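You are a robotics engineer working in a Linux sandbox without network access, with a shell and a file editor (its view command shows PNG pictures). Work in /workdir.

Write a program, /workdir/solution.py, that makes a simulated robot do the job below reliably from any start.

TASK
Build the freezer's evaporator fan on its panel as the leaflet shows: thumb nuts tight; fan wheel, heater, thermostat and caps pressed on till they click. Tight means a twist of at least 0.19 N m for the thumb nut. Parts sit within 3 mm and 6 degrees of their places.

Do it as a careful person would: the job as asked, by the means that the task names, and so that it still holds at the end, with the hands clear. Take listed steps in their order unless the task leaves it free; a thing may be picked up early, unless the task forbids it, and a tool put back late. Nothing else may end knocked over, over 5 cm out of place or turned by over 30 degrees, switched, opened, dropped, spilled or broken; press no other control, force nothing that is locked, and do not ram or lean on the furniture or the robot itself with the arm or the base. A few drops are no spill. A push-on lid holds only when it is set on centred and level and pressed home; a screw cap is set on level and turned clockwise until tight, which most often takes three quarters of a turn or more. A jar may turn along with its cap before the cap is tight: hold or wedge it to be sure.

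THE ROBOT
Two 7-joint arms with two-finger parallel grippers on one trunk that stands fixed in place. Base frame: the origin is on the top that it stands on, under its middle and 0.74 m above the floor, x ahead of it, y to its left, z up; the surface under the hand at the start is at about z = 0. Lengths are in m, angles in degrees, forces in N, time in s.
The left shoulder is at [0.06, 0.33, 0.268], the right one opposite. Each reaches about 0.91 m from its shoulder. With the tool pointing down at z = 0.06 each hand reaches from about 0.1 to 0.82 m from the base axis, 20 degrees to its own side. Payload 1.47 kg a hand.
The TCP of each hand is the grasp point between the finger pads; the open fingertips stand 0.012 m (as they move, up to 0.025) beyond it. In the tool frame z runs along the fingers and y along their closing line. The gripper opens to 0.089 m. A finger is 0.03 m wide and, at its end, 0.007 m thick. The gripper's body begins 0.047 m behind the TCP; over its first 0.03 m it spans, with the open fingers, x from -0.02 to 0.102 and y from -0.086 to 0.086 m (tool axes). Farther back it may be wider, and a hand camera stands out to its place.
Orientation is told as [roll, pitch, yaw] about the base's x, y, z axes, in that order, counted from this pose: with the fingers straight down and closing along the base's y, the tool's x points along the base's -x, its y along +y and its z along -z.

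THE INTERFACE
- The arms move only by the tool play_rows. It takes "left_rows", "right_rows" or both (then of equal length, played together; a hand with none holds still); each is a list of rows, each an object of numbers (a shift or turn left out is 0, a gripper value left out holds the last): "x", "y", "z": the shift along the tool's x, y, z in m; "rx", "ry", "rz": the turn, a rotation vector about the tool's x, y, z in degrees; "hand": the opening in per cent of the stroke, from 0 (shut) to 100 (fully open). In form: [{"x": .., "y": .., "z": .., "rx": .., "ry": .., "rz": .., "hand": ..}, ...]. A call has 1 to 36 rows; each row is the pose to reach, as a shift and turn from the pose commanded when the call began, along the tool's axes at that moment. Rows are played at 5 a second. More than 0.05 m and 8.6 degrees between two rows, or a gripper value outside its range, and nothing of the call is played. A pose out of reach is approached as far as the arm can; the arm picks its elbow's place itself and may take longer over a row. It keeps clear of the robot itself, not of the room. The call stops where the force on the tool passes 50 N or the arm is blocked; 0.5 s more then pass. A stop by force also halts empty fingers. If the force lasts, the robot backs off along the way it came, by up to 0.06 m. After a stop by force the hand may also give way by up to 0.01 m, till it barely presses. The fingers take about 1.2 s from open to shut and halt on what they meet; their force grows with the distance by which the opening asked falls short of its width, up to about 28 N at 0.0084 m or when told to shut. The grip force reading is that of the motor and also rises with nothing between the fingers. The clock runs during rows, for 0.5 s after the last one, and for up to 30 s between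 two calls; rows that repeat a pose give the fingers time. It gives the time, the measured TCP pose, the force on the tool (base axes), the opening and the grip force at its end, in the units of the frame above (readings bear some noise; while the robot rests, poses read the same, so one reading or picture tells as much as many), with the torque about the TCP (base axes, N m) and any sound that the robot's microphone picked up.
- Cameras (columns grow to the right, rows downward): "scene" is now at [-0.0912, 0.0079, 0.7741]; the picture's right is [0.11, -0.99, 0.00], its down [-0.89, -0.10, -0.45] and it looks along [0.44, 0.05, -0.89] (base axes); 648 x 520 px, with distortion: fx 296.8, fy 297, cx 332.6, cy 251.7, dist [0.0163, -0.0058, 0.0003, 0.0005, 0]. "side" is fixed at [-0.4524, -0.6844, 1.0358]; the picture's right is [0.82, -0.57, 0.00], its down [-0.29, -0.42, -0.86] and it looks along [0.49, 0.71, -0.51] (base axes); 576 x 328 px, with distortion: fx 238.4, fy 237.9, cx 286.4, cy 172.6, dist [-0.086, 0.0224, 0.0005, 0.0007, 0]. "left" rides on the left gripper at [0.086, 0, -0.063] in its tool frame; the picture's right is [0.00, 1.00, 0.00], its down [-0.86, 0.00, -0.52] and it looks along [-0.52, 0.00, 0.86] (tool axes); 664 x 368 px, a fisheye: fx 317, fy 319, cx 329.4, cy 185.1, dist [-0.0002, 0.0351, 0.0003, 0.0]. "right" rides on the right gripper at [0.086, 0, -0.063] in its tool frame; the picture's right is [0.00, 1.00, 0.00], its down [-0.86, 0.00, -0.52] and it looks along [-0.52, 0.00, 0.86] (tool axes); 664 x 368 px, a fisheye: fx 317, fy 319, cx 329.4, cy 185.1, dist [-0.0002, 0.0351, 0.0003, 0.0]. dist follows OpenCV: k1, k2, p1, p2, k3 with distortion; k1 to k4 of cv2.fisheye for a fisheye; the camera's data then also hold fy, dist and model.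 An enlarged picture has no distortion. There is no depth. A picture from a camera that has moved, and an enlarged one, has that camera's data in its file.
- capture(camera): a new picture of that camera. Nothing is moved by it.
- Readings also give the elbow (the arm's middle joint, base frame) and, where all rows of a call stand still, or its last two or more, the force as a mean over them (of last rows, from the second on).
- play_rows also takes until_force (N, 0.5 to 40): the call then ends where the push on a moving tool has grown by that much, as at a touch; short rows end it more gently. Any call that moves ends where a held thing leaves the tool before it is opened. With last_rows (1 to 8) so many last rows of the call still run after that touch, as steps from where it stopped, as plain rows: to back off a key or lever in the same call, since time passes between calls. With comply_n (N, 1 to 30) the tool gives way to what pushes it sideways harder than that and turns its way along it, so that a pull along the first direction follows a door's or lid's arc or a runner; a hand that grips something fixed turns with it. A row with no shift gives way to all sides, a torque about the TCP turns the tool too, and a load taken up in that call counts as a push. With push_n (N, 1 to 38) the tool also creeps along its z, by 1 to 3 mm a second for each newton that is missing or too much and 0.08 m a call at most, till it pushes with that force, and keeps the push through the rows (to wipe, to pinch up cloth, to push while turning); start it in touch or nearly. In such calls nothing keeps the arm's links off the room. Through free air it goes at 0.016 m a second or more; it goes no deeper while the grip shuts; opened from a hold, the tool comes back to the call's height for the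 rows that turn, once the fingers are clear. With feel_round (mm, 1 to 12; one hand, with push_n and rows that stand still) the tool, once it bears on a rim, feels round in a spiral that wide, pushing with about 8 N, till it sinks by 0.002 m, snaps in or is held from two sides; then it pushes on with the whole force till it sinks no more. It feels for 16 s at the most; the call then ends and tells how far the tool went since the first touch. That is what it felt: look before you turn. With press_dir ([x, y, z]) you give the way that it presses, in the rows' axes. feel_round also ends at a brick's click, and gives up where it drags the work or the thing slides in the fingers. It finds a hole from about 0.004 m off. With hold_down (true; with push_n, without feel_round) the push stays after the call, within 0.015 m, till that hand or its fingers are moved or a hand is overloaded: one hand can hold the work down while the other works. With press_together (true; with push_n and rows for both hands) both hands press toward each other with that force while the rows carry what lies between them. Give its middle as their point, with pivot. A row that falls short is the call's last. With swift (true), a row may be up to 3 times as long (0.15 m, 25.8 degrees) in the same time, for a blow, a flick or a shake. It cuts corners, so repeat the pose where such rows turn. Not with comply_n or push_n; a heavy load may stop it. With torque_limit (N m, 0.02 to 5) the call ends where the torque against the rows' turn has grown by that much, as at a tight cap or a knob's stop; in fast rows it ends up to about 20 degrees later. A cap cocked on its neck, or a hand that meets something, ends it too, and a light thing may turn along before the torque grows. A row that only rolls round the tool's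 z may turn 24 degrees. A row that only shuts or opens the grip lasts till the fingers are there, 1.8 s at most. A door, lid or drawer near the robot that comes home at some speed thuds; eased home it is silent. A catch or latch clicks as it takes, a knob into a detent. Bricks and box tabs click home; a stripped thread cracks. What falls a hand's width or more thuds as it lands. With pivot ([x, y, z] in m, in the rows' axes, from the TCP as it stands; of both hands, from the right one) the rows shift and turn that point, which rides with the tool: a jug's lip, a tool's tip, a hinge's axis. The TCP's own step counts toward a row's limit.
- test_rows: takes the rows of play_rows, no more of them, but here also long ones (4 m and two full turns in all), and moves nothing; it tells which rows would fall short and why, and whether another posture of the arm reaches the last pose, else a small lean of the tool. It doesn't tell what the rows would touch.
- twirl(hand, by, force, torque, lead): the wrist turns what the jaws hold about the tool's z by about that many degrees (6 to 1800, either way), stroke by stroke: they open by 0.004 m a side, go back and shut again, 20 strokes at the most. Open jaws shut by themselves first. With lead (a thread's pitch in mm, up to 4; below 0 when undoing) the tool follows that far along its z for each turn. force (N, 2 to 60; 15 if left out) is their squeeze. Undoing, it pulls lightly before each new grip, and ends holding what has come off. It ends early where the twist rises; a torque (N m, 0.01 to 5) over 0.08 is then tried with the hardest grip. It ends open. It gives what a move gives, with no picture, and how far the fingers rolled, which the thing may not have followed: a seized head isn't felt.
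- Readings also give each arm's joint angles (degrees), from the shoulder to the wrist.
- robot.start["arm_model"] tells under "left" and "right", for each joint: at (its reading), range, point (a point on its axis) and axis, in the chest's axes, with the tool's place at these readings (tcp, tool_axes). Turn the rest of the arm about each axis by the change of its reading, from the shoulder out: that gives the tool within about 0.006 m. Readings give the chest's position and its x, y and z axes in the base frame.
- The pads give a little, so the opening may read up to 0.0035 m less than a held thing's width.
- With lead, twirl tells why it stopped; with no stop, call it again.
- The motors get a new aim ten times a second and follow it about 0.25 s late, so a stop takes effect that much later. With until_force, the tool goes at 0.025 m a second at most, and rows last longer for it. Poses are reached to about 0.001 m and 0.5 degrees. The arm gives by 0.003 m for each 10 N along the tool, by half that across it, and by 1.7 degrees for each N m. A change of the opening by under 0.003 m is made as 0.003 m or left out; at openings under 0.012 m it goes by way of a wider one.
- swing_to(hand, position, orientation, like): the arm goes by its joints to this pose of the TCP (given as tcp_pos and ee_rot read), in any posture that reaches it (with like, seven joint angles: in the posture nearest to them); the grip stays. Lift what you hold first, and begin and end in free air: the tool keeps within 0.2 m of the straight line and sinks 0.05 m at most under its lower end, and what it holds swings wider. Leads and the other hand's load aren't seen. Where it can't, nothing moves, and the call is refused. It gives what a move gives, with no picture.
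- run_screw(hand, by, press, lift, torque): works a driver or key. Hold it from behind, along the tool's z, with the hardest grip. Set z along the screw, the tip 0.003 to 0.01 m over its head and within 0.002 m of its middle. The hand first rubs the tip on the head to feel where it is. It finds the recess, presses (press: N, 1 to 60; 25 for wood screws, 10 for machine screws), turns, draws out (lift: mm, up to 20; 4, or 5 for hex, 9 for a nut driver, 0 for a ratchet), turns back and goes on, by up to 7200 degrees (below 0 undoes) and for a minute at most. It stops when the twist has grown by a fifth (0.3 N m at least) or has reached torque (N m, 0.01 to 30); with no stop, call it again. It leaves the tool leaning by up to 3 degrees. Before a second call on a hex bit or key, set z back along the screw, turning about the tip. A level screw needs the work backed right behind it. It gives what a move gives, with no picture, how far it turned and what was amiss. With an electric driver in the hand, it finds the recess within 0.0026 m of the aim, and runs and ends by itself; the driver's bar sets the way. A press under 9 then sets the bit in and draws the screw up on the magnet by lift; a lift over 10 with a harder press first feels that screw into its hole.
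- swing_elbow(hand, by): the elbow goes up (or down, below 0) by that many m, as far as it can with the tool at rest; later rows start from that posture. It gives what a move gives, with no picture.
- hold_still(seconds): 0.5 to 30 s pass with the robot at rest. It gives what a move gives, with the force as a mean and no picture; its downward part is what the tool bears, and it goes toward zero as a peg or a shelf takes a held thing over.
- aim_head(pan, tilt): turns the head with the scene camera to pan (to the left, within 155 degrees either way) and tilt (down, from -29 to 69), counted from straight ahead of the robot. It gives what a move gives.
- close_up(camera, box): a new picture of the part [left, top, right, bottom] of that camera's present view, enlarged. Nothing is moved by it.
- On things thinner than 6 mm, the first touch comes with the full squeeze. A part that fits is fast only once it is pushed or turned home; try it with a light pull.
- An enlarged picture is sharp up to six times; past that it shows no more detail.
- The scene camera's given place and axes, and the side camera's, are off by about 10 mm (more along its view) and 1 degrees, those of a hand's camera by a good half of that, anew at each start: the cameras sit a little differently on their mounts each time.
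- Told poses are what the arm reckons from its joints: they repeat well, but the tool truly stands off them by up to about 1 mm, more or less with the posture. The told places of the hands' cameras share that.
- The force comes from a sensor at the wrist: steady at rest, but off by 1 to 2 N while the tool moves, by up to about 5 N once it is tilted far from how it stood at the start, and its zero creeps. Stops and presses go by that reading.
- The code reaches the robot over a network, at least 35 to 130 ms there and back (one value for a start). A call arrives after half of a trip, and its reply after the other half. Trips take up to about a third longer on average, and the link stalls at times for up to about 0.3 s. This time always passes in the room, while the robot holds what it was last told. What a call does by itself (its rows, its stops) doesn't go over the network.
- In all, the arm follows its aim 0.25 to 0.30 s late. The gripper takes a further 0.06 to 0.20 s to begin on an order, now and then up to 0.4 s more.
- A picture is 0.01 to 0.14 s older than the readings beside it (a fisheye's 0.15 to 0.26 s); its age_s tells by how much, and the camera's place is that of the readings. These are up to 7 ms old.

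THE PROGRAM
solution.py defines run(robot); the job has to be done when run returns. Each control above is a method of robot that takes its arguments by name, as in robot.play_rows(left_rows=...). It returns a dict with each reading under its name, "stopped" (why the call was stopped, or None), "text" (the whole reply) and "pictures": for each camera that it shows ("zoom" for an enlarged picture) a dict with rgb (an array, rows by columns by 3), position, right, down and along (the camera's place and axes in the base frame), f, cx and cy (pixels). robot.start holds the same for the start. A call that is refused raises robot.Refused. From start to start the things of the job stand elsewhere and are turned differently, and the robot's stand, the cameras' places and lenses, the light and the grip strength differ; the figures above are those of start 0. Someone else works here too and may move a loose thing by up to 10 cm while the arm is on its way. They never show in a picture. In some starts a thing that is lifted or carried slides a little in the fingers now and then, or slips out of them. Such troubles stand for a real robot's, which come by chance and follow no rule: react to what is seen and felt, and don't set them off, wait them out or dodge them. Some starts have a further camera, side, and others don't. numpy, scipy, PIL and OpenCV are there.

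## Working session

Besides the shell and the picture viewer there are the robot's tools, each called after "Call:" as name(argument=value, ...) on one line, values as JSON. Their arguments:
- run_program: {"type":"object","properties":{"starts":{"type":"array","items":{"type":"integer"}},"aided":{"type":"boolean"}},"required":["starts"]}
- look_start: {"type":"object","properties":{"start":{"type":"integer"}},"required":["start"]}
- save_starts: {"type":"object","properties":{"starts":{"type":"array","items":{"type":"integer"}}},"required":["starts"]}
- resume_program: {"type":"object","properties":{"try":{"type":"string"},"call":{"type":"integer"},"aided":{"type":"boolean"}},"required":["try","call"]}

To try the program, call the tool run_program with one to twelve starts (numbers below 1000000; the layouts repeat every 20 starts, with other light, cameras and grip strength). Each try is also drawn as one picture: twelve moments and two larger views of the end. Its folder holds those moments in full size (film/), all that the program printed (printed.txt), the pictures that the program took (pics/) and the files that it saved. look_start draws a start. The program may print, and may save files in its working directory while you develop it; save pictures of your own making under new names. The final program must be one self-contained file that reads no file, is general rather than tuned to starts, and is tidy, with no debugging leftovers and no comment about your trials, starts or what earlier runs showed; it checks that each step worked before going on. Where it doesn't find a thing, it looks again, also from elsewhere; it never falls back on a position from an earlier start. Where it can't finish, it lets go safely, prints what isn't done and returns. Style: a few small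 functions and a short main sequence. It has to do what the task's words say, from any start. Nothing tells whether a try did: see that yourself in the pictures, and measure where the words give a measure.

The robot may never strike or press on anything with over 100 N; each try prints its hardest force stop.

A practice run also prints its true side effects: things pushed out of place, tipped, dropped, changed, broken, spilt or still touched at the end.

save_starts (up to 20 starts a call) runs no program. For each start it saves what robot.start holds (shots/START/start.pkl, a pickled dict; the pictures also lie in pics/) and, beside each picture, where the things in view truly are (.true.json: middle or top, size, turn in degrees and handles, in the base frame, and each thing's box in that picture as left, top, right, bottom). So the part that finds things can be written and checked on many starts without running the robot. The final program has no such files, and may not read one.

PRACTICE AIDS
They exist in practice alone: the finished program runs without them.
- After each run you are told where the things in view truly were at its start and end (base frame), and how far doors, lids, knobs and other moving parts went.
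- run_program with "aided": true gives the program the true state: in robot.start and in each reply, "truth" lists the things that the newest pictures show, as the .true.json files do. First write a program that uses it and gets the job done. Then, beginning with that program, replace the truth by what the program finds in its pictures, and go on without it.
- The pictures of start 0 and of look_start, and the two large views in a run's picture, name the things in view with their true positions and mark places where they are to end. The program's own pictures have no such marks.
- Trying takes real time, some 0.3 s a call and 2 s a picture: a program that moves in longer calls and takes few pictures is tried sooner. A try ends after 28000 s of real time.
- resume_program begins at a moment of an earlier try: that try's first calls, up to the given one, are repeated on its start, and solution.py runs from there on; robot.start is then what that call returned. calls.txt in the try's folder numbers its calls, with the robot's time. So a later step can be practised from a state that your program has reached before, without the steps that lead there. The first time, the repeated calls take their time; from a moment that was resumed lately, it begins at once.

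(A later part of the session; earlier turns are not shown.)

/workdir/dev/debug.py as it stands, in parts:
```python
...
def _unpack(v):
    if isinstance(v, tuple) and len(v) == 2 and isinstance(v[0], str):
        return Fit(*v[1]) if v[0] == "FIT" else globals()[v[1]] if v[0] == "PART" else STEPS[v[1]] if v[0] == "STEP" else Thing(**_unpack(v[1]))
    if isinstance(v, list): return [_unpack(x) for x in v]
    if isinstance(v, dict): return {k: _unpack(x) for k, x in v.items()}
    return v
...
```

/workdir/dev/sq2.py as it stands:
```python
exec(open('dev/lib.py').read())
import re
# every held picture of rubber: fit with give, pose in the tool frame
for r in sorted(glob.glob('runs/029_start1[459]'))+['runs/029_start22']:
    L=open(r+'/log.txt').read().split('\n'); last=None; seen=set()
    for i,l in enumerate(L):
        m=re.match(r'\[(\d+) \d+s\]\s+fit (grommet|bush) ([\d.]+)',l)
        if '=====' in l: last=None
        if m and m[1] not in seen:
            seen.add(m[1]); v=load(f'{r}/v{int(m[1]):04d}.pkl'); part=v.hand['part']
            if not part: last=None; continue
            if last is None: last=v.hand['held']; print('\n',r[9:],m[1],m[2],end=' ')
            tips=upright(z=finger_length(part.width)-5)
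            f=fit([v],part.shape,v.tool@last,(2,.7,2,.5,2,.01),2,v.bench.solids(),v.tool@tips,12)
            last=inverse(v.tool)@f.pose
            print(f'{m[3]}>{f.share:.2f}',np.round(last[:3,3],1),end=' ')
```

```bash
cd /workdir; sed -i 's/Fit(\*v\[1\])/Fit(*v[1][:3])/' dev/debug.py; python3 dev/sq2.py | sed 's/  */ /g; s/\[ /[/g'
```

```text
 start14 93 bush 0.86>0.91 [0.8 0.1 30. ] 0.87>0.95 [0.7 0.2 30. ] 0.85>0.92 [0.7 0.2 30.1] 0.87>0.92 [0.8 0.2 30. ] 0.49>0.90 [0.8 0.2 30.1] 0.46>0.87 [0.8 0.2 30.1] 
 start14 155 bush 0.80>0.94 [0.3 0.3 30.6] 0.81>0.94 [0.1 0.2 30.8] 0.83>0.93 [0. 0.2 30.8] 0.96>0.96 [0.1 0.2 30.8] 0.95>0.95 [-0.9 0.3 31.5] 
 start14 444 grommet 0.34>0.32 [-1.4 0.4 27.8] 
 start14 483 grommet 0.94>0.92 [1. 0.1 25.7] 0.97>0.96 [0.8 0.1 25.8] 0.97>0.96 [0.8 0.1 25.8] 0.98>0.98 [0.8 0.1 25.8] 0.98>0.97 [0.7 0.1 25.8] 
 start14 528 grommet 0.89>0.96 [-0.6 0.2 27.7] 0.88>0.97 [-0.5 0.1 27.6] 0.87>0.93 [-0.5 0.1 27.6] 0.91>0.97 [-0.5 0.1 27.6] 0.97>0.96 [-0.6 0.1 27.6] 
 start14 564 grommet 0.92>0.89 [-9.6 0. 27. ] 0.95>0.95 [-9.7 -0. 27.1] 0.91>0.90 [-9.7 -0. 27. ] 0.94>0.94 [-9.6 -0. 27. ] 0.96>0.95 [-9.7 -0. 27. ] 
 start14 595 grommet 0.93>0.94 [0.8 0.1 25.7] 0.87>0.81 [0.2 0.3 27.8] 0.91>0.89 [-0.1 0.1 28.1] 0.89>0.87 [-0.1 0.1 28.1] 0.96>0.95 [-0.6 0.1 27.9] 
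 start15 93 bush 0.94>0.98 [0.8 0.3 31. ] 0.91>0.93 [0.6 0.2 31.2] 0.85>0.89 [0.6 0.3 31.1] 0.86>0.89 [0.6 0.2 31.2] 0.46>0.81 [0.7 0.3 31.1] 0.46>0.82 [0.7 0.3 31.1] 0.44>0.83 [0.8 0.3 31.1] 0.49>0.83 [0.7 0.3 31.2] 
 start15 165 bush 0.92>0.97 [0.3 0.2 30.8] 0.88>0.98 [0.2 0.2 30.9] 0.89>0.97 [0.2 0.2 30.9] 0.97>0.97 [0.2 0.2 30.9] 0.95>0.94 [0.4 0.2 30.8] 
 start15 432 grommet 0.85>0.96 [0.7 0.1 26.7] 0.81>0.96 [0.5 0.2 26.9] 0.77>0.97 [0.6 0.2 26.8] 0.79>0.97 [0.6 0.2 26.8] 0.97>0.96 [-1.3 0.1 26.1] 
 start15 468 grommet 0.39>0.88 [-0.3 0. 26.7] 
 start15 481 grommet 0.93>0.92 [-0.6 0.1 26.6] 0.96>0.95 [-0.9 0.1 27.9] 0.93>0.92 [-0.9 0.1 27.8] 0.96>0.95 [-0.8 0.1 27.8] 0.97>0.95 [-1. 0.1 27.7] 
 start15 522 grommet 0.70>0.86 [0. 0.1 26.7] 0.76>0.97 [-0.3 0.1 26.9] 0.75>0.97 [-0.4 0.1 27. ] 0.77>0.98 [-0.4 0.1 27. ] 0.96>0.96 [-0.5 0.1 27.1] 
 start15 558 grommet 0.83>0.95 [0.1 0.1 26.7] 0.82>0.95 [-0. 0.2 26.9] 0.84>0.95 [-0.2 0.1 27. ] 0.82>0.90 [-0.2 0.1 27. ] 0.95>0.96 [-0.9 0.1 26.4] 
 start19 93 bush 0.97>0.95 [0.2 0. 30.6] 0.20>0.78 [0.4 0.1 32.8] 0.94>0.90 [0.5 -0.2 32.7] 0.92>0.92 [0.4 -0.2 32.7] 0.94>0.94 [0.5 -0.2 32.7] 0.45>0.62 [0. -0.2 33. ] 0.44>0.59 [-0. 0. 33.1] 
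 start19 156 bush 0.87>0.93 [-0.1 0.2 30.2] 0.86>0.92 [0.3 0.1 30.4] 0.86>0.90 [0.2 0.1 30.4] 0.93>0.92 [0.2 0.1 30.4] 0.95>0.91 [-0.5 0.2 30.9] 
 start19 571 grommet 0.87>0.85 [-0.5 0.1 26.4] 0.96>0.93 [-0.6 0.1 26.5] 0.96>0.94 [-0.6 0.1 26.5] 0.95>0.93 [-0.5 0.1 26.4] 0.97>0.97 [-1.5 0.1 26.1] 
 start19 603 grommet 0.75>0.99 [0.2 0.1 26.9] 0.77>0.96 [-0. 0.2 27. ] 0.77>0.95 [-0. 0.2 27.1] 0.77>0.95 [-0.1 0.2 27.1] 0.95>0.95 [-1.9 0.1 27.1] 
 start19 635 grommet 0.71>0.96 [0.7 0.3 26.8] 0.69>0.96 [0.5 0.2 27. ] 0.69>0.95 [0.5 0.2 27. ] 0.69>0.96 [0.5 0.2 27. ] 0.96>0.96 [-0.6 0.1 26.8] 
 start19 667 grommet 0.75>0.78 [3.2 0.3 28. ] 0.68>0.97 [4.9 0.2 26.7] 0.66>0.97 [5. 0.2 26.6] 0.68>0.97 [5. 0.2 26.6] 0.91>0.90 [7.9 0.2 24.1] 0.24>0.21 [7.9 0.4 23.5] 0.92>0.25 [8.1 0.6 23.3] 0.03>0.09 [8.7 1.1 23.8] 0.38>0.29 [9.3 0.9 24. ] 0.25>0.27 [9.1 1.4 23.6] 0.40>0.30 [9.4 1.4 23.5] 0.10>0.03 [9.9 1.4 23.8] 
 start22 99 bush 0.83>0.93 [0.4 0.2 30.4] 0.76>0.88 [0.3 0.1 30.5] 0.71>0.81 [0.3 0.1 30.5] 0.81>0.94 [0.3 0.1 30.5] 0.49>0.88 [0.4 0.2 30.4] 0.49>0.87 [0.4 0.2 30.4] 0.50>0.86 [1.1 0.2 30.2] 0.52>0.85 [1.2 0.3 30.2] 
 start22 176 bush 0.86>0.96 [-0. 0.2 31.3] 0.79>0.89 [-0.1 0.2 31.4] 0.78>0.92 [-0.1 0.2 31.4] 0.98>0.97 [-0.1 0.2 31.4] 0.98>0.97 [-0.9 0.2 32. ] 0.99>0.98 [0. 0.2 31.2] 0.95>0.96 [-0.6 0.2 31.7] 
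 start22 492 grommet 0.77>0.86 [-4.7 0.1 26.5] 0.76>0.94 [-4.9 0.1 26.6] 0.72>0.94 [-4.8 0.1 26.5] 0.69>0.93 [-4.8 0.1 26.5] 0.23>0.33 [-5.7 0.7 26.7] 0.32>0.32 [-7.3 1.1 28. ] 0.17>0.37 [-7.7 1. 28.3] 0.38>0.32 [-7.7 1.2 28.3] 0.30>0.12 [-6.6 1.1 29.2] 0.26>0.12 [-6. 1. 29.9] 0.00>0.01 [-5.7 1.1 29.8] 0.08>0.01 [-5.3 1. 30.1] 
 start22 560 grommet 0.73>0.96 [1.2 0.1 26.5] 0.75>0.95 [0.9 0.2 26.6] 0.71>0.95 [1.1 0.2 26.5] 0.73>0.95 [1.1 0.2 26.5] 0.89>0.88 [-1.5 0.1 25.6] 0.92>0.93 [-1.5 0.1 25.6] 0.92>0.94 [-1.6 0.1 25.7] 
 start22 603 grommet 0.57>0.89 [1.2 0.1 25.3] 0.90>0.92 [0.5 0.1 26.6] 0.89>0.92 [0.4 0.1 26.6] 0.86>0.92 [0.5 0.1 26.6] 0.30>0.27 [-1. 0.4 26.5] 0.44>0.35 [1.4 0.3 23.7] 0.31>0.39 [2.5 0.2 22.3] 0.41>0.46 [3.3 0.2 21.5] 0.28>0.24 [3.2 0.1 21.9] 0.49>0.16 [3.3 0.3 22.1] 
 start22 687 grommet 0.78>0.85 [10.1 0.1 26.3] 0.92>0.97 [10.2 0. 26.3] 0.92>0.98 [10.2 0. 26.3] 0.91>0.96 [10.2 0. 26.3] 0.94>0.95 [9.5 0.1 26.1] 
```

```bash
cd /workdir; ls; ls dev src; wc -l src/*.py; cat dev/mk.sh; cat dev/e9.py; cat dev/debug.py
```

```text
dev
log.txt
pics
runs
shots
solution.py
src
start0
viz
dev:
Ts.pkl
base.py
debug.py
e1.py
e2.py
e3.py
e4.py
e5.py
e6.py
e7.py
e8.py
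e9.py
ed.py
fitmotor.py
fitpanel.py
fitpanel2.py
fitparts.py
fitparts2.py
h0.py
kin.py
kin_.py
lg.sh
lib.py
mk.sh
mont.py
motor.pkl
reach.py
res.py
sq2.py
squash.py
src_v1
src_v2
src_v3
src_v4
stats.py
sw.py
th.pkl
th2.pkl
th3.pkl
tri.py

src:
a_geometry.py
b_vision.py
c_parts.py
d_hand.py
e_bench.py
f_work.py
g_main.py
   76 src/a_geometry.py
  231 src/b_vision.py
  112 src/c_parts.py
  181 src/d_hand.py
  185 src/e_bench.py
  344 src/f_work.py
   92 src/g_main.py
 1221 total
cd /workdir; cat src/[a-z]_*.py dev/debug.py "$@" > solution.py

_run, _ready, _step, _seated, _print, _loose, _slide = run, get_ready, do_step, measure_seated, print, fit_loose, slide_on
def print(*a, **k):
    if "file" not in k: say("PRINT", *a); a = (f"[{DBG['calls']}]",) + a
    _print(*a, **k)
def get_ready(hands, bench):
    if STATE: return load_state(STATE, bench, hands)
    DBG["fits"] = False; _ready(hands, bench); DBG["fits"] = True
    say("mounts", [as_vector(h.mount @ inverse(MOUNT)) for h in hands], as_vector(bench.panel), [p.name for p in bench.missing()])
def do_step(hands, bench, step):
    k = [i for i, s in enumerate(STEPS) if s is step][0]
    if k < len(bench.done) or k >= LAST: return
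    say("=====", k, step.part.name); keep(k); _step(hands, bench, step)
def measure_seated(hand, bench, step, seat, *a):
    off = _seated(hand, bench, step, seat, *a)
    if off is None: return say("SEATED", step.part.name, "none")
    c = (inverse(bench.panel @ seat) @ hand.pose)[:3, :3]
    say("SEATED", step.part.name, as_vector(off), "tool", c.T @ off[:3, 3]); return off
def slide_on(hand, bench, step, seat):
    try: _slide(hand, bench, step, seat)
    finally: hand.part and say("HEIGHT", step.part.name, round(height(hand, bench) - seat[2, 3], 2))
def fit_loose(view, part, start, others, slack=3.0, least=0.55):
    T = _loose(view, part, start, others, slack, least)
    if T is not None and least > 0.6:
        f = DBG["lastfit"]; r, h = part.patch; a = np.arange(12) * np.pi / 6
        say("NEW", part.name, f"{f.share:.2f}/{f.count}", np.round(T[:3, 3], 1), view.colour(moved(T, np.c_[r * np.cos(a), r * np.sin(a), 0 * a + h])).round(), np.median(view.rgb).round())
    return T
_hard = grip_hard
def grip_hard(hand, bench):
    _hard(hand, bench); say("HARD", as_vector(hand.bias), "d", (hand.held - hand.gauged.pose)[:3, 3])
LAST = 20
def run(robot):
    try: _run(Spy(robot))
    except Exception as e:
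        import traceback; say("CRASH", traceback.format_exc()); _print("CRASH", repr(e)[:150])
    finally: _flush(); say("END", f"cpu {time.process_time():.0f}")


# ================================================================ development hooks
import re, pickle, base64, zlib, os
np.set_printoptions(precision=2, suppress=True, linewidth=220)
DBG = {"n": 0, "calls": 0, "pics": True, "last": None, "items": [], "t": 0}
_LOG = open("log.txt", "w", buffering=1)
def say(*a): print(f"[{DBG['calls']} {DBG['t']:.0f}s]", *a, file=_LOG)
def _name(shape):
    for k, v in globals().items():
        if v is shape or (isinstance(v, Part) and v.shape is shape): return k
    return "?"
def _flush():
    v = DBG["last"]
    if v is None or not DBG["pics"]: return
    im = np.ascontiguousarray(v.rgb[..., ::-1].astype(np.uint8)); raw = im.copy()
    for shape, T, others, share in DBG["items"]:
        P, px, n = v.edges(shape, T, 5 * apart(v.camera, T) / v.lens[0, 0], others)
        if not len(P): continue
        off, st = v.nearest_edges(px, n, 2.5)
        for p, o, t in zip(px, off, st):
            cv2.circle(im, tuple(np.round(p * 16).astype(int)), 14, ((0, 255, 0) if share > .45 else (255, 200, 0)) if t > 0 and abs(o) < 1.3 else (0, 0, 255), -1, cv2.LINE_AA, 4)
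    cv2.putText(im, v.tag, (5, 18), 0, .6, (0, 255, 255), 2)
    cv2.imwrite(f"v{v.tag}.jpg", im, [1, 88])
    pickle.dump(dict(png=cv2.imencode(".jpg", raw, [1, 97])[1], lens=v.lens, camera=v.camera, tool=v.tool, gap=v.gap, state=v.state), open(f"v{v.tag}.pkl", "wb"))
    DBG["last"], DBG["items"] = None, []
_look, _fit = Hand.look, fit
def look(self, *a, **k):
    _flush(); v = _look(self, *a, **k); DBG["n"] += 1
    v.tag, v.tool, v.gap, v.state = f"{DBG['calls']:04d}", self.pose, self.gap, dump_state(); DBG["last"] = v; return v
Hand.look = look
def fit(views, shape, start, slack, reach=3.0, others=(), frame=None):
    f = _fit(views, shape, start, slack, reach, others, frame)
    if views[-1] is DBG["last"]:
        DBG["items"] = [i for i in DBG["items"] if not (apart(i[1], f.pose) < 12 and (i[0] is shape or i[0] is PANEL))] + [(shape, f.pose, list(others), f.share)]
    if DBG.get("fits", True) and shape is PANEL_DETAILS:
        sd = np.sqrt(np.diag(np.linalg.inv(f.information)))
        (_name(shape) in ("PANEL_DETAILS",) or apart(views[-1].camera, start) < 215) and say("   fit", _name(shape), f"{f.share:.2f}/{f.count}", as_vector(f.pose), "d", np.r_[f.pose[:3, 3] - start[:3, 3], as_vector(f.pose @ inverse(start))[3:]])
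    return f
_fit_part = fit_part
def fit_part(views, part, starts, *a, **k):
    f = DBG['lastfit'] = _fit_part(views, part, starts, *a, **k); start = starts[len(starts) // 2 if len(starts) > 20 else 0]
    if views[-1] is DBG["last"]: DBG["items"] = [i for i in DBG["items"] if not (apart(i[1], f.pose) < 15 and i[0] is part.shape)] + [(part.shape, f.pose, list(a[2]), f.share)]
    if DBG.get("fits", True) and apart(views[-1].camera, start) < 215:
        say("   fit", part.name, f"{f.share:.2f}/{f.count}", as_vector(f.pose), "d", np.r_[f.pose[:3, 3] - start[:3, 3], as_vector(f.pose @ inverse(start))[3:]])
    return f
def _pack(v):
    if isinstance(v, Fit): return ("FIT", list(v))
    if isinstance(v, Part): return ("PART", _name(v.shape))
    if isinstance(v, Thing): return ("THING", _pack(vars(v)))
    if isinstance(v, Step): return ("STEP", [i for i, s in enumerate(STEPS) if s is v][0])
    if isinstance(v, list): return [_pack(x) for x in v]
    if isinstance(v, dict): return {k: _pack(x) for k, x in v.items() if k not in ("robot", "reply", "other")}
    return v
def _unpack(v):
    if isinstance(v, tuple) and len(v) == 2 and isinstance(v[0], str):
        return Fit(*v[1][:3]) if v[0] == "FIT" else globals()[v[1]] if v[0] == "PART" else STEPS[v[1]] if v[0] == "STEP" else Thing(**_unpack(v[1]))
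    if isinstance(v, list): return [_unpack(x) for x in v]
    if isinstance(v, dict): return {k: _unpack(x) for k, x in v.items()}
    return v
def dump_state():
    if "bench" not in DBG: return None
    return dict(bench=_pack(vars(DBG["bench"])), hands=[_pack(vars(h)) for h in DBG["hands"]], calls=DBG["calls"], done=len(DBG["bench"].done))
def load_state(s, b, hs):
    vars(b).update(_unpack(s["bench"]))
    for h, d in zip(hs, s["hands"]): vars(h).update(_unpack(d))
    DBG["calls"] = s["calls"]
def keep(name): pickle.dump(dump_state(), open(f"s_{name}.pkl", "wb"))
STATE = None
_hinit, _binit = Hand.__init__, Bench.__init__
def hinit(self, *a):
    _hinit(self, *a); DBG.setdefault("hands", []).append(self)
def binit(self, *a):
    _binit(self, *a); DBG["bench"] = self
Hand.__init__, Bench.__init__ = hinit, binit
class Spy:
    def __init__(s, r): s.r, s.start, s.Refused = r, r.start, r.Refused
    def __getattr__(s, k):
        f = getattr(s.r, k)
        def g(**a):
            DBG["calls"] += 1
            try: r = f(**a)
            except s.r.Refused as e:
                say("REFUSED", k, {x: y for x, y in a.items() if "rows" not in x and x != "like"}, str(e)[:200]); raise
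            DBG["t"] = r.get("time", DBG["t"])
            h = a.get("hand") or ("left" if "left_rows" in a else "right")
            extra = [l.split("; the commanded")[0].replace("the force on the tool changed by as much as was asked", "TOUCH") for l in r["text"].split("\n") if not re.match(r"(time|left_|right_|chest|head|left joints|right joints)", l)]
            if k == "test_rows":
                if "short" in r["text"]: say("test", r["text"][:200])
            elif k not in ("close_up", "capture") and (DBG.get("moves", True) or extra):
                say(k, h, {x: y for x, y in a.items() if "rows" not in x and x not in ("like", "hand", "position", "orientation")} or "", np.array(r[h + "_tcp_pos"]) * 1000, r[h + "_ee_rot"], "F", r[h + "_contact_force"], "gap", round(r[h + "_finger_gap"] * 1000, 1),
                    np.round(r[h + "_joint angles"]).astype(int) if k == "swing_to" else "", *extra)
            return r
        return g
```

```bash
cd /workdir; cat src/a_geometry.py src/b_vision.py
```

```text
"""Builds the evaporator fan on its panel, step by step as the leaflet shows.

All lengths in this file are in mm and all angles in degrees; poses are 4x4 matrices.
Things are found by fitting the edges of simple solid models to the hand cameras' pictures.
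"""
import time
from collections import namedtuple
from dataclasses import dataclass

import cv2
import numpy as np
from scipy.optimize import least_squares
from scipy.spatial.transform import Rotation


class Trouble(Exception):
    """The job can't go on."""


class Setback(Trouble):
    """This go at a step has failed."""


class Slip(Setback):
    """The part has left the fingers."""


# ---------------------------------------------------------------- poses

def pose(at=(0, 0, 0), turn=(0, 0, 0)):
    """The pose with this place and this rotation vector."""
    T = np.eye(4)
    T[:3, :3] = Rotation.from_rotvec(np.array(turn, float), degrees=True).as_matrix()
    T[:3, 3] = at
    return T


def upright(x=0, y=0, z=0, yaw=0):
    return pose((x, y, z), (0, 0, yaw))


def inverse(T):
    return np.linalg.inv(T)


def moved(T, points):
    return np.asarray(points, float) @ T[:3, :3].T + T[:3, 3]


def raised(T, by):
    return pose((0, 0, by)) @ T


def as_vector(T):
    """Shift and rotation vector of a pose, as six numbers."""
    return np.r_[T[:3, 3], Rotation.from_matrix(T[:3, :3]).as_rotvec(degrees=True)]


def yaw_of(T):
    return np.degrees(np.arctan2(T[1, 0], T[0, 0]))


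def tilt_of(T):
    return np.degrees(np.arccos(np.clip(T[2, 2], -1, 1)))


def wrapped(angle, period=360):
    return (angle + period / 2) % period - period / 2


def apart(A, B):
    return np.linalg.norm(A[:3, 3] - B[:3, 3])


def unit(v):
    return v / np.maximum(np.linalg.norm(v, axis=-1, keepdims=True), 1e-9)


# ---------------------------------------------------------------- solid models

class Shape:
    """Upright cylinders (x, y, r, z0, z1; with a top radius after them, cones) and boxes
    (x0, x1, y0, y1, z0, z1), with further edges that are circles (x, y, r, z), lines (from, to) or
    wire hoops (r, z, wire radius). Bulk is cylinders and boxes that only hide and obstruct."""

    def __init__(self, cylinders=(), boxes=(), circles=(), lines=(), hoops=(), bulk=()):
        self.cones = [(*c, c[2])[:6] for c in cylinders]
        self.cylinders = [(x, y, min(r0, r1), z0, z1) for x, y, r0, z0, z1, r1 in self.cones]
        self.cylinders += [b for b in bulk if len(b) == 5]
        self.boxes = list(boxes) + [b for b in bulk if len(b) == 6]
        self.circles, self.hoops = list(circles), list(hoops)
        for x, y, r0, z0, z1, r1 in self.cones:
            self.circles += [(x, y, r0, z0), (x, y, r1, z1)]
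        self.lines = list(lines)
        for x0, x1, y0, y1, z0, z1 in boxes:
            ring = [(x0, y0), (x1, y0), (x1, y1), (x0, y1)]
            for a, b in zip(ring, ring[1:] + ring[:1]):
                self.lines += [((*a, z0), (*b, z0)), ((*a, z1), (*b, z1)), ((*a, z0), (*a, z1))]

    def edges(self, eye, step):
        """Points along the edges and outlines seen from eye, with the edges' directions."""
        lines, points, directions = list(self.lines), [], []
        for x, y, r0, z0, z1, r1 in self.cones:
            grazing = (r0 + (r1 - r0) * (eye[2] - z0) / (z1 - z0)) / max(np.hypot(eye[0] - x, eye[1] - y), 0.01)
            for side in (-1, 1) if abs(grazing) < 1 else ():
                a = np.arctan2(eye[1] - y, eye[0] - x) + side * np.arccos(grazing)
                lines.append([(x + r * np.cos(a), y + r * np.sin(a), z) for r, z in ((r0, z0), (r1, z1))])
        for a, b in np.array(lines, float).reshape(-1, 2, 3):
            n = int(np.linalg.norm(b - a) / step + 0.37) + 1
            points.append(a + np.outer((np.arange(n) + 0.5) / n, b - a))
            directions.append(np.tile(unit(b - a), (n, 1)))
        wires = [(0, 0, r, z, side * wire) for r, z, wire in self.hoops for side in (-1, 1)]
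        for x, y, r, z, wire in [(*circle, 0) for circle in self.circles] + wires:
            a = np.linspace(0, 2 * np.pi, int(6.3 * r / step) + 6, endpoint=False)
            ring = np.c_[x + r * np.cos(a), y + r * np.sin(a), np.full_like(a, z)]
            directions.append(np.c_[-np.sin(a), np.cos(a), np.zeros_like(a)])
            points.append(ring + wire * unit(np.cross(directions[-1], eye - ring)) if wire else ring)
        return np.vstack(points), np.vstack(directions)

    def hides(self, points, eye, grow):
        """Which points lie behind a solid, grown by so much all round."""
        ray = eye - points
        ray[np.abs(ray) < 1e-6] = 1e-6
        hidden = np.zeros(len(points), bool)
        for box in self.boxes:
            low, high = np.array(box[::2]) - grow, np.array(box[1::2]) + grow
            t0, t1 = (low - points) / ray, (high - points) / ray
            hidden |= np.minimum(np.maximum(t0, t1).min(1), 1) > np.maximum(np.minimum(t0, t1).max(1), 0)
        flat = (ray[:, :2] ** 2).sum(1)
        for x, y, r, z0, z1 in self.cylinders:
            offset = points[:, :2] - (x, y)
            mid = -(offset * ray[:, :2]).sum(1) / flat
            half = np.sqrt(np.maximum(mid ** 2 - ((offset ** 2).sum(1) - (r + grow) ** 2) / flat, 0))
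            t0, t1 = (z0 - grow - points[:, 2]) / ray[:, 2], (z1 + grow - points[:, 2]) / ray[:, 2]
            enter = np.maximum(np.maximum(mid - half, np.minimum(t0, t1)), 0)
            hidden |= np.minimum(np.minimum(mid + half, np.maximum(t0, t1)), 1) > enter
        return hidden

    def distances(self, points):
        """How near the points come to each of its solids (below 0: inside it)."""
        gaps = [np.maximum(np.array(b[::2]) - points, points - np.array(b[1::2])) for b in self.boxes]
        gaps += [np.c_[np.hypot(points[:, 0] - x, points[:, 1] - y) - r,
                       np.maximum(z0 - points[:, 2], points[:, 2] - z1)] for x, y, r, z0, z1 in self.cylinders]
        return np.array([(np.linalg.norm(np.maximum(gap, 0), axis=1) + np.minimum(gap.max(1), 0)).min() for gap in gaps])


class Lying(Shape):
    """A shape whose cylinders lie along y instead of standing."""
    SWAP = [0, 2, 1]

    def edges(self, eye, step):
        return tuple(a[:, self.SWAP] for a in super().edges(eye[self.SWAP], step))

    def hides(self, points, eye, grow):
        return super().hides(points[:, self.SWAP], eye[self.SWAP], grow)

    def distances(self, points):
        return super().distances(points[:, self.SWAP])


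# ---------------------------------------------------------------- pictures

Fit = namedtuple("Fit", "pose share count")


def merit(found):
    """Edge points that were found speak for a fit, those that weren't against it."""
    return found.count * (found.share - 0.3)


class View:
    """An undistorted picture, the camera's pose, and the (shape, pose) pairs that block its sight."""

    def __init__(self, picture, camera, blockers=()):
        self.rgb = picture["rgb"].astype(np.float32)
        self.lens = np.array([[picture["f"], 0, picture["cx"]], [0, picture["f"], picture["cy"]], [0, 0, 1]])
        self.camera, self.blockers, self.maps = camera, list(blockers), {}
        smooth = cv2.GaussianBlur(16 * np.sqrt(self.rgb + 8), (0, 0), 1.1)
        self.slopes = [cv2.Sobel(smooth, -1, dx, 1 - dx, scale=1 / 8) for dx in (1, 0)]
        self.grain = max(0.25, float(np.median(np.linalg.norm(self.slopes[0], axis=2))))

    def project(self, points):
        seen = moved(inverse(self.camera), points) @ self.lens.T
        return seen[:, :2] / np.maximum(seen[:, 2:], 1), seen[:, 2]

    def on_level(self, pixels, z):
        """The points at this height that these pixels show."""
        rays = np.c_[pixels, np.ones(len(pixels))] @ (self.camera[:3, :3] @ inverse(self.lens)).T
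        return self.camera[:3, 3] + rays * (z - self.camera[2, 3]) / np.minimum(rays[:, 2:], -0.01)

    def shows(self, points, others=(), grow=0.6):
        pixels, depth = self.project(points)
        shown = (depth > 20) & (pixels > 4).all(1) & (pixels < np.array(self.rgb.shape[1::-1]) - 5).all(1)
        for shape, T in [*self.blockers, *others]:
            if shown.any():
                back = inverse(T)
                shown[shown] = ~shape.hides(moved(back, points[shown]), moved(back, self.camera[:3, 3]), grow)
        return shown

    def edges(self, shape, T, step, others=()):
        """The shape's visible edge points: base frame places, pixels, and normals in the picture."""
        eye = moved(inverse(T), self.camera[:3, 3])
        points, directions = shape.edges(eye, step)
        open_ = ~shape.hides(points, eye, -0.2)
        points, directions = moved(T, points[open_]), directions[open_] @ T[:3, :3].T
        shown = self.shows(points, others)
        points, directions = points[shown], directions[shown]
        pixels = self.project(points)[0]
        along = unit(self.project(points + 0.1 * directions)[0] - pixels)
        return points, pixels, np.c_[-along[:, 1], along[:, 0]]

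    def nearest_edges(self, pixels, normals, reach):
        """For each pixel: how far along its normal the likeliest edge lies, and how strong it is."""
        steps = np.arange(-np.ceil(reach) - 1, np.ceil(reach) + 2)
        along = np.c_[normals[:, 1], -normals[:, 0]]
        spots = pixels[:, None] + steps[None, :, None] * normals[:, None]
        sx, sy = (sum(sample(s, spots + k * along[:, None]) for k in (-1.5, 0, 1.5)) / 3 for s in self.slopes)
        nx, ny = normals[:, 0, None, None], normals[:, 1, None, None]
        across = np.linalg.norm(sx * nx + sy * ny, axis=2)
        strength = (across - 1.5 * np.linalg.norm(sx * ny - sy * nx, axis=2))[:, 1:-1] / self.grain
        peak = (across[:, 1:-1] >= across[:, :-2]) & (across[:, 1:-1] > across[:, 2:]) & (strength > 2)
        worth = peak * np.log1p(np.maximum(strength, 0)) * np.exp(-0.7 * (steps[1:-1] / reach) ** 2)
        rows, best = np.arange(len(pixels)), worth.argmax(1)
        a, b, c = (across[rows, best + k] for k in range(3))
        offset = steps[best + 1] + np.clip(0.5 * (a - c) / np.minimum(a - 2 * b + c, -1e-6), -0.5, 0.5)
        return offset, strength[rows, best] * peak[rows, best]

    def edge_maps(self, width):
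        """For each of twelve directions, a picture of where such edges are, spread by width pixels."""
        if width not in self.maps:
            self.maps[width] = []
            for a in np.arange(12) * np.pi / 12:
                c, s = float(np.cos(a)), float(np.sin(a))
                across = np.linalg.norm(self.slopes[0] * c + self.slopes[1] * s, axis=2)
                along = np.linalg.norm(self.slopes[1] * c - self.slopes[0] * s, axis=2)
                edge = np.clip(((across - 2 * along) / self.grain - 1.5) / 5, 0, 1)
                self.maps[width].append(cv2.blur(cv2.dilate(edge, np.ones((width, width), np.uint8)), (width, width)))
        return self.maps[width]

    def colour(self, points):
        return np.median(sample(self.rgb, self.project(points)[0][None])[0], axis=0)


def sample(image, pixels):
    return cv2.remap(image, pixels.astype(np.float32), None, cv2.INTER_LINEAR)


def fit(views, shape, start, slack, reach=3.0, others=(), frame=None, give=0.01):
    """Moves a shape from the pose start till its edges lie on those of the pictures.

    slack is how far it may well shift along and turn about the axes of frame (six numbers), give by how
    many per cent it may be squashed along that frame's y, and reach how far edges are looked for at first.
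    share tells how much of the outline was found."""
    frame = pose(start[:3, 3]) if frame is None else frame
    change, prior = np.zeros(7), np.diag(1 / np.square([*slack, give]))
    for narrowing in (1, 1, 0.7, 0.5, 0.35, 0.25, 0.15, 0.1, 0, 0):
        T = frame @ pose(change[:3], change[3:6]) @ np.diag([1, 1 + change[6] / 100, 1, 1]) @ inverse(frame) @ start
        slopes, errors, weights, hits = [], [], [], []
        for view in views:
            scale = view.lens[0, 0] / apart(view.camera, T)
            points, pixels, normals = view.edges(shape, T, 6 / scale, others)
            if len(points) < 4:
                continue
            span = max(2.5, reach * scale * narrowing)
            offset, strength = view.nearest_edges(pixels, normals, span)
            shifts = [((view.project(points + 0.01 * axis)[0] - pixels) * normals).sum(1) / 0.01 for axis in frame[:3, :3].T]
            pull, local = np.array(shifts).T, moved(inverse(frame), points)
            slopes.append(np.c_[pull, np.radians(np.cross(local, pull)), pull[:, 1] * local[:, 1] / 100])
            errors.append(offset)
            weights.append(np.minimum(strength / 8, 1) / (1 + (offset / (0.35 * span)) ** 2) / (0.6 * span) ** 2)
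            hits.append((strength > 0) & (np.abs(offset) < max(1.3, 0.3 * scale)))
        if not slopes:
            return Fit(start, 0.0, 0)
        J, e, w, hit = np.vstack(slopes), np.concatenate(errors), np.concatenate(weights), np.concatenate(hits)
        change += np.linalg.solve(J.T @ (J * w[:, None]) + prior, J.T @ (w * e) - prior @ change)
        change[6] = np.clip(change[6], -40, 5)
    return Fit(frame @ pose(change[:3], change[3:6]) @ inverse(frame) @ start, float(hit.mean()), len(hit))


def search(view, shape, stance, middle, radius, yaws, cell, others=(), most=4):
    """Slides a shape, held in the pose stance, over the table; returns the best (score, pose) pairs."""
    scale = view.lens[0, 0] / apart(view.camera, upright(*middle) @ stance)
    maps = view.edge_maps(2 * int(max(1, 0.7 * cell * scale)) + 1)
    n = int(radius / cell) + 1
    camera = view.lens @ inverse(view.camera)[:3]
    best, best_yaw = np.zeros((2, 2 * n + 1, 2 * n + 1), np.float32)
    for yaw in yaws:
        T = upright(*middle, 0, yaw) @ stance
        eye = moved(inverse(T), view.camera[:3, 3])
        points, directions = shape.edges(eye, max(2, cell))
        keep = np.flatnonzero(~shape.hides(points, eye, -0.2))
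        for other, place in others:
            keep = keep[~other.hides(moved(inverse(place), points[keep]), moved(inverse(place), eye), 0)]
        keep = keep[np.linspace(0, len(keep) - 1, min(len(keep), 120)).astype(int)]
        points = moved(T, points[keep])
        along = view.project(points + 0.1 * directions[keep] @ T[:3, :3].T)[0] - view.project(points)[0]
        bins = np.round(np.arctan2(along[:, 0], -along[:, 1]) / np.pi * 12).astype(int) % 12
        score, warp = np.zeros_like(best), np.c_[camera[:, :2] * cell, np.zeros(3)]
        for warp[:, 2], b in zip((points - (n * cell, n * cell, 0)) @ camera[:, :3].T + camera[:, 3], bins):
            score += cv2.warpPerspective(maps[b], warp, score.shape, flags=cv2.WARP_INVERSE_MAP)
        score /= len(points)
        best_yaw[score > best] = yaw
        best = np.maximum(best, score)
    rows, cols = np.nonzero((best >= cv2.dilate(best, np.ones((7, 7), np.uint8))) & (best > 0.2))
    order = np.argsort(-best[rows, cols])[:most]
    return [(best[r, c], upright(middle[0] + (c - n) * cell, middle[1] + (r - n) * cell, 0, best_yaw[r, c]) @ stance)
            for r, c in zip(rows[order], cols[order])]
```

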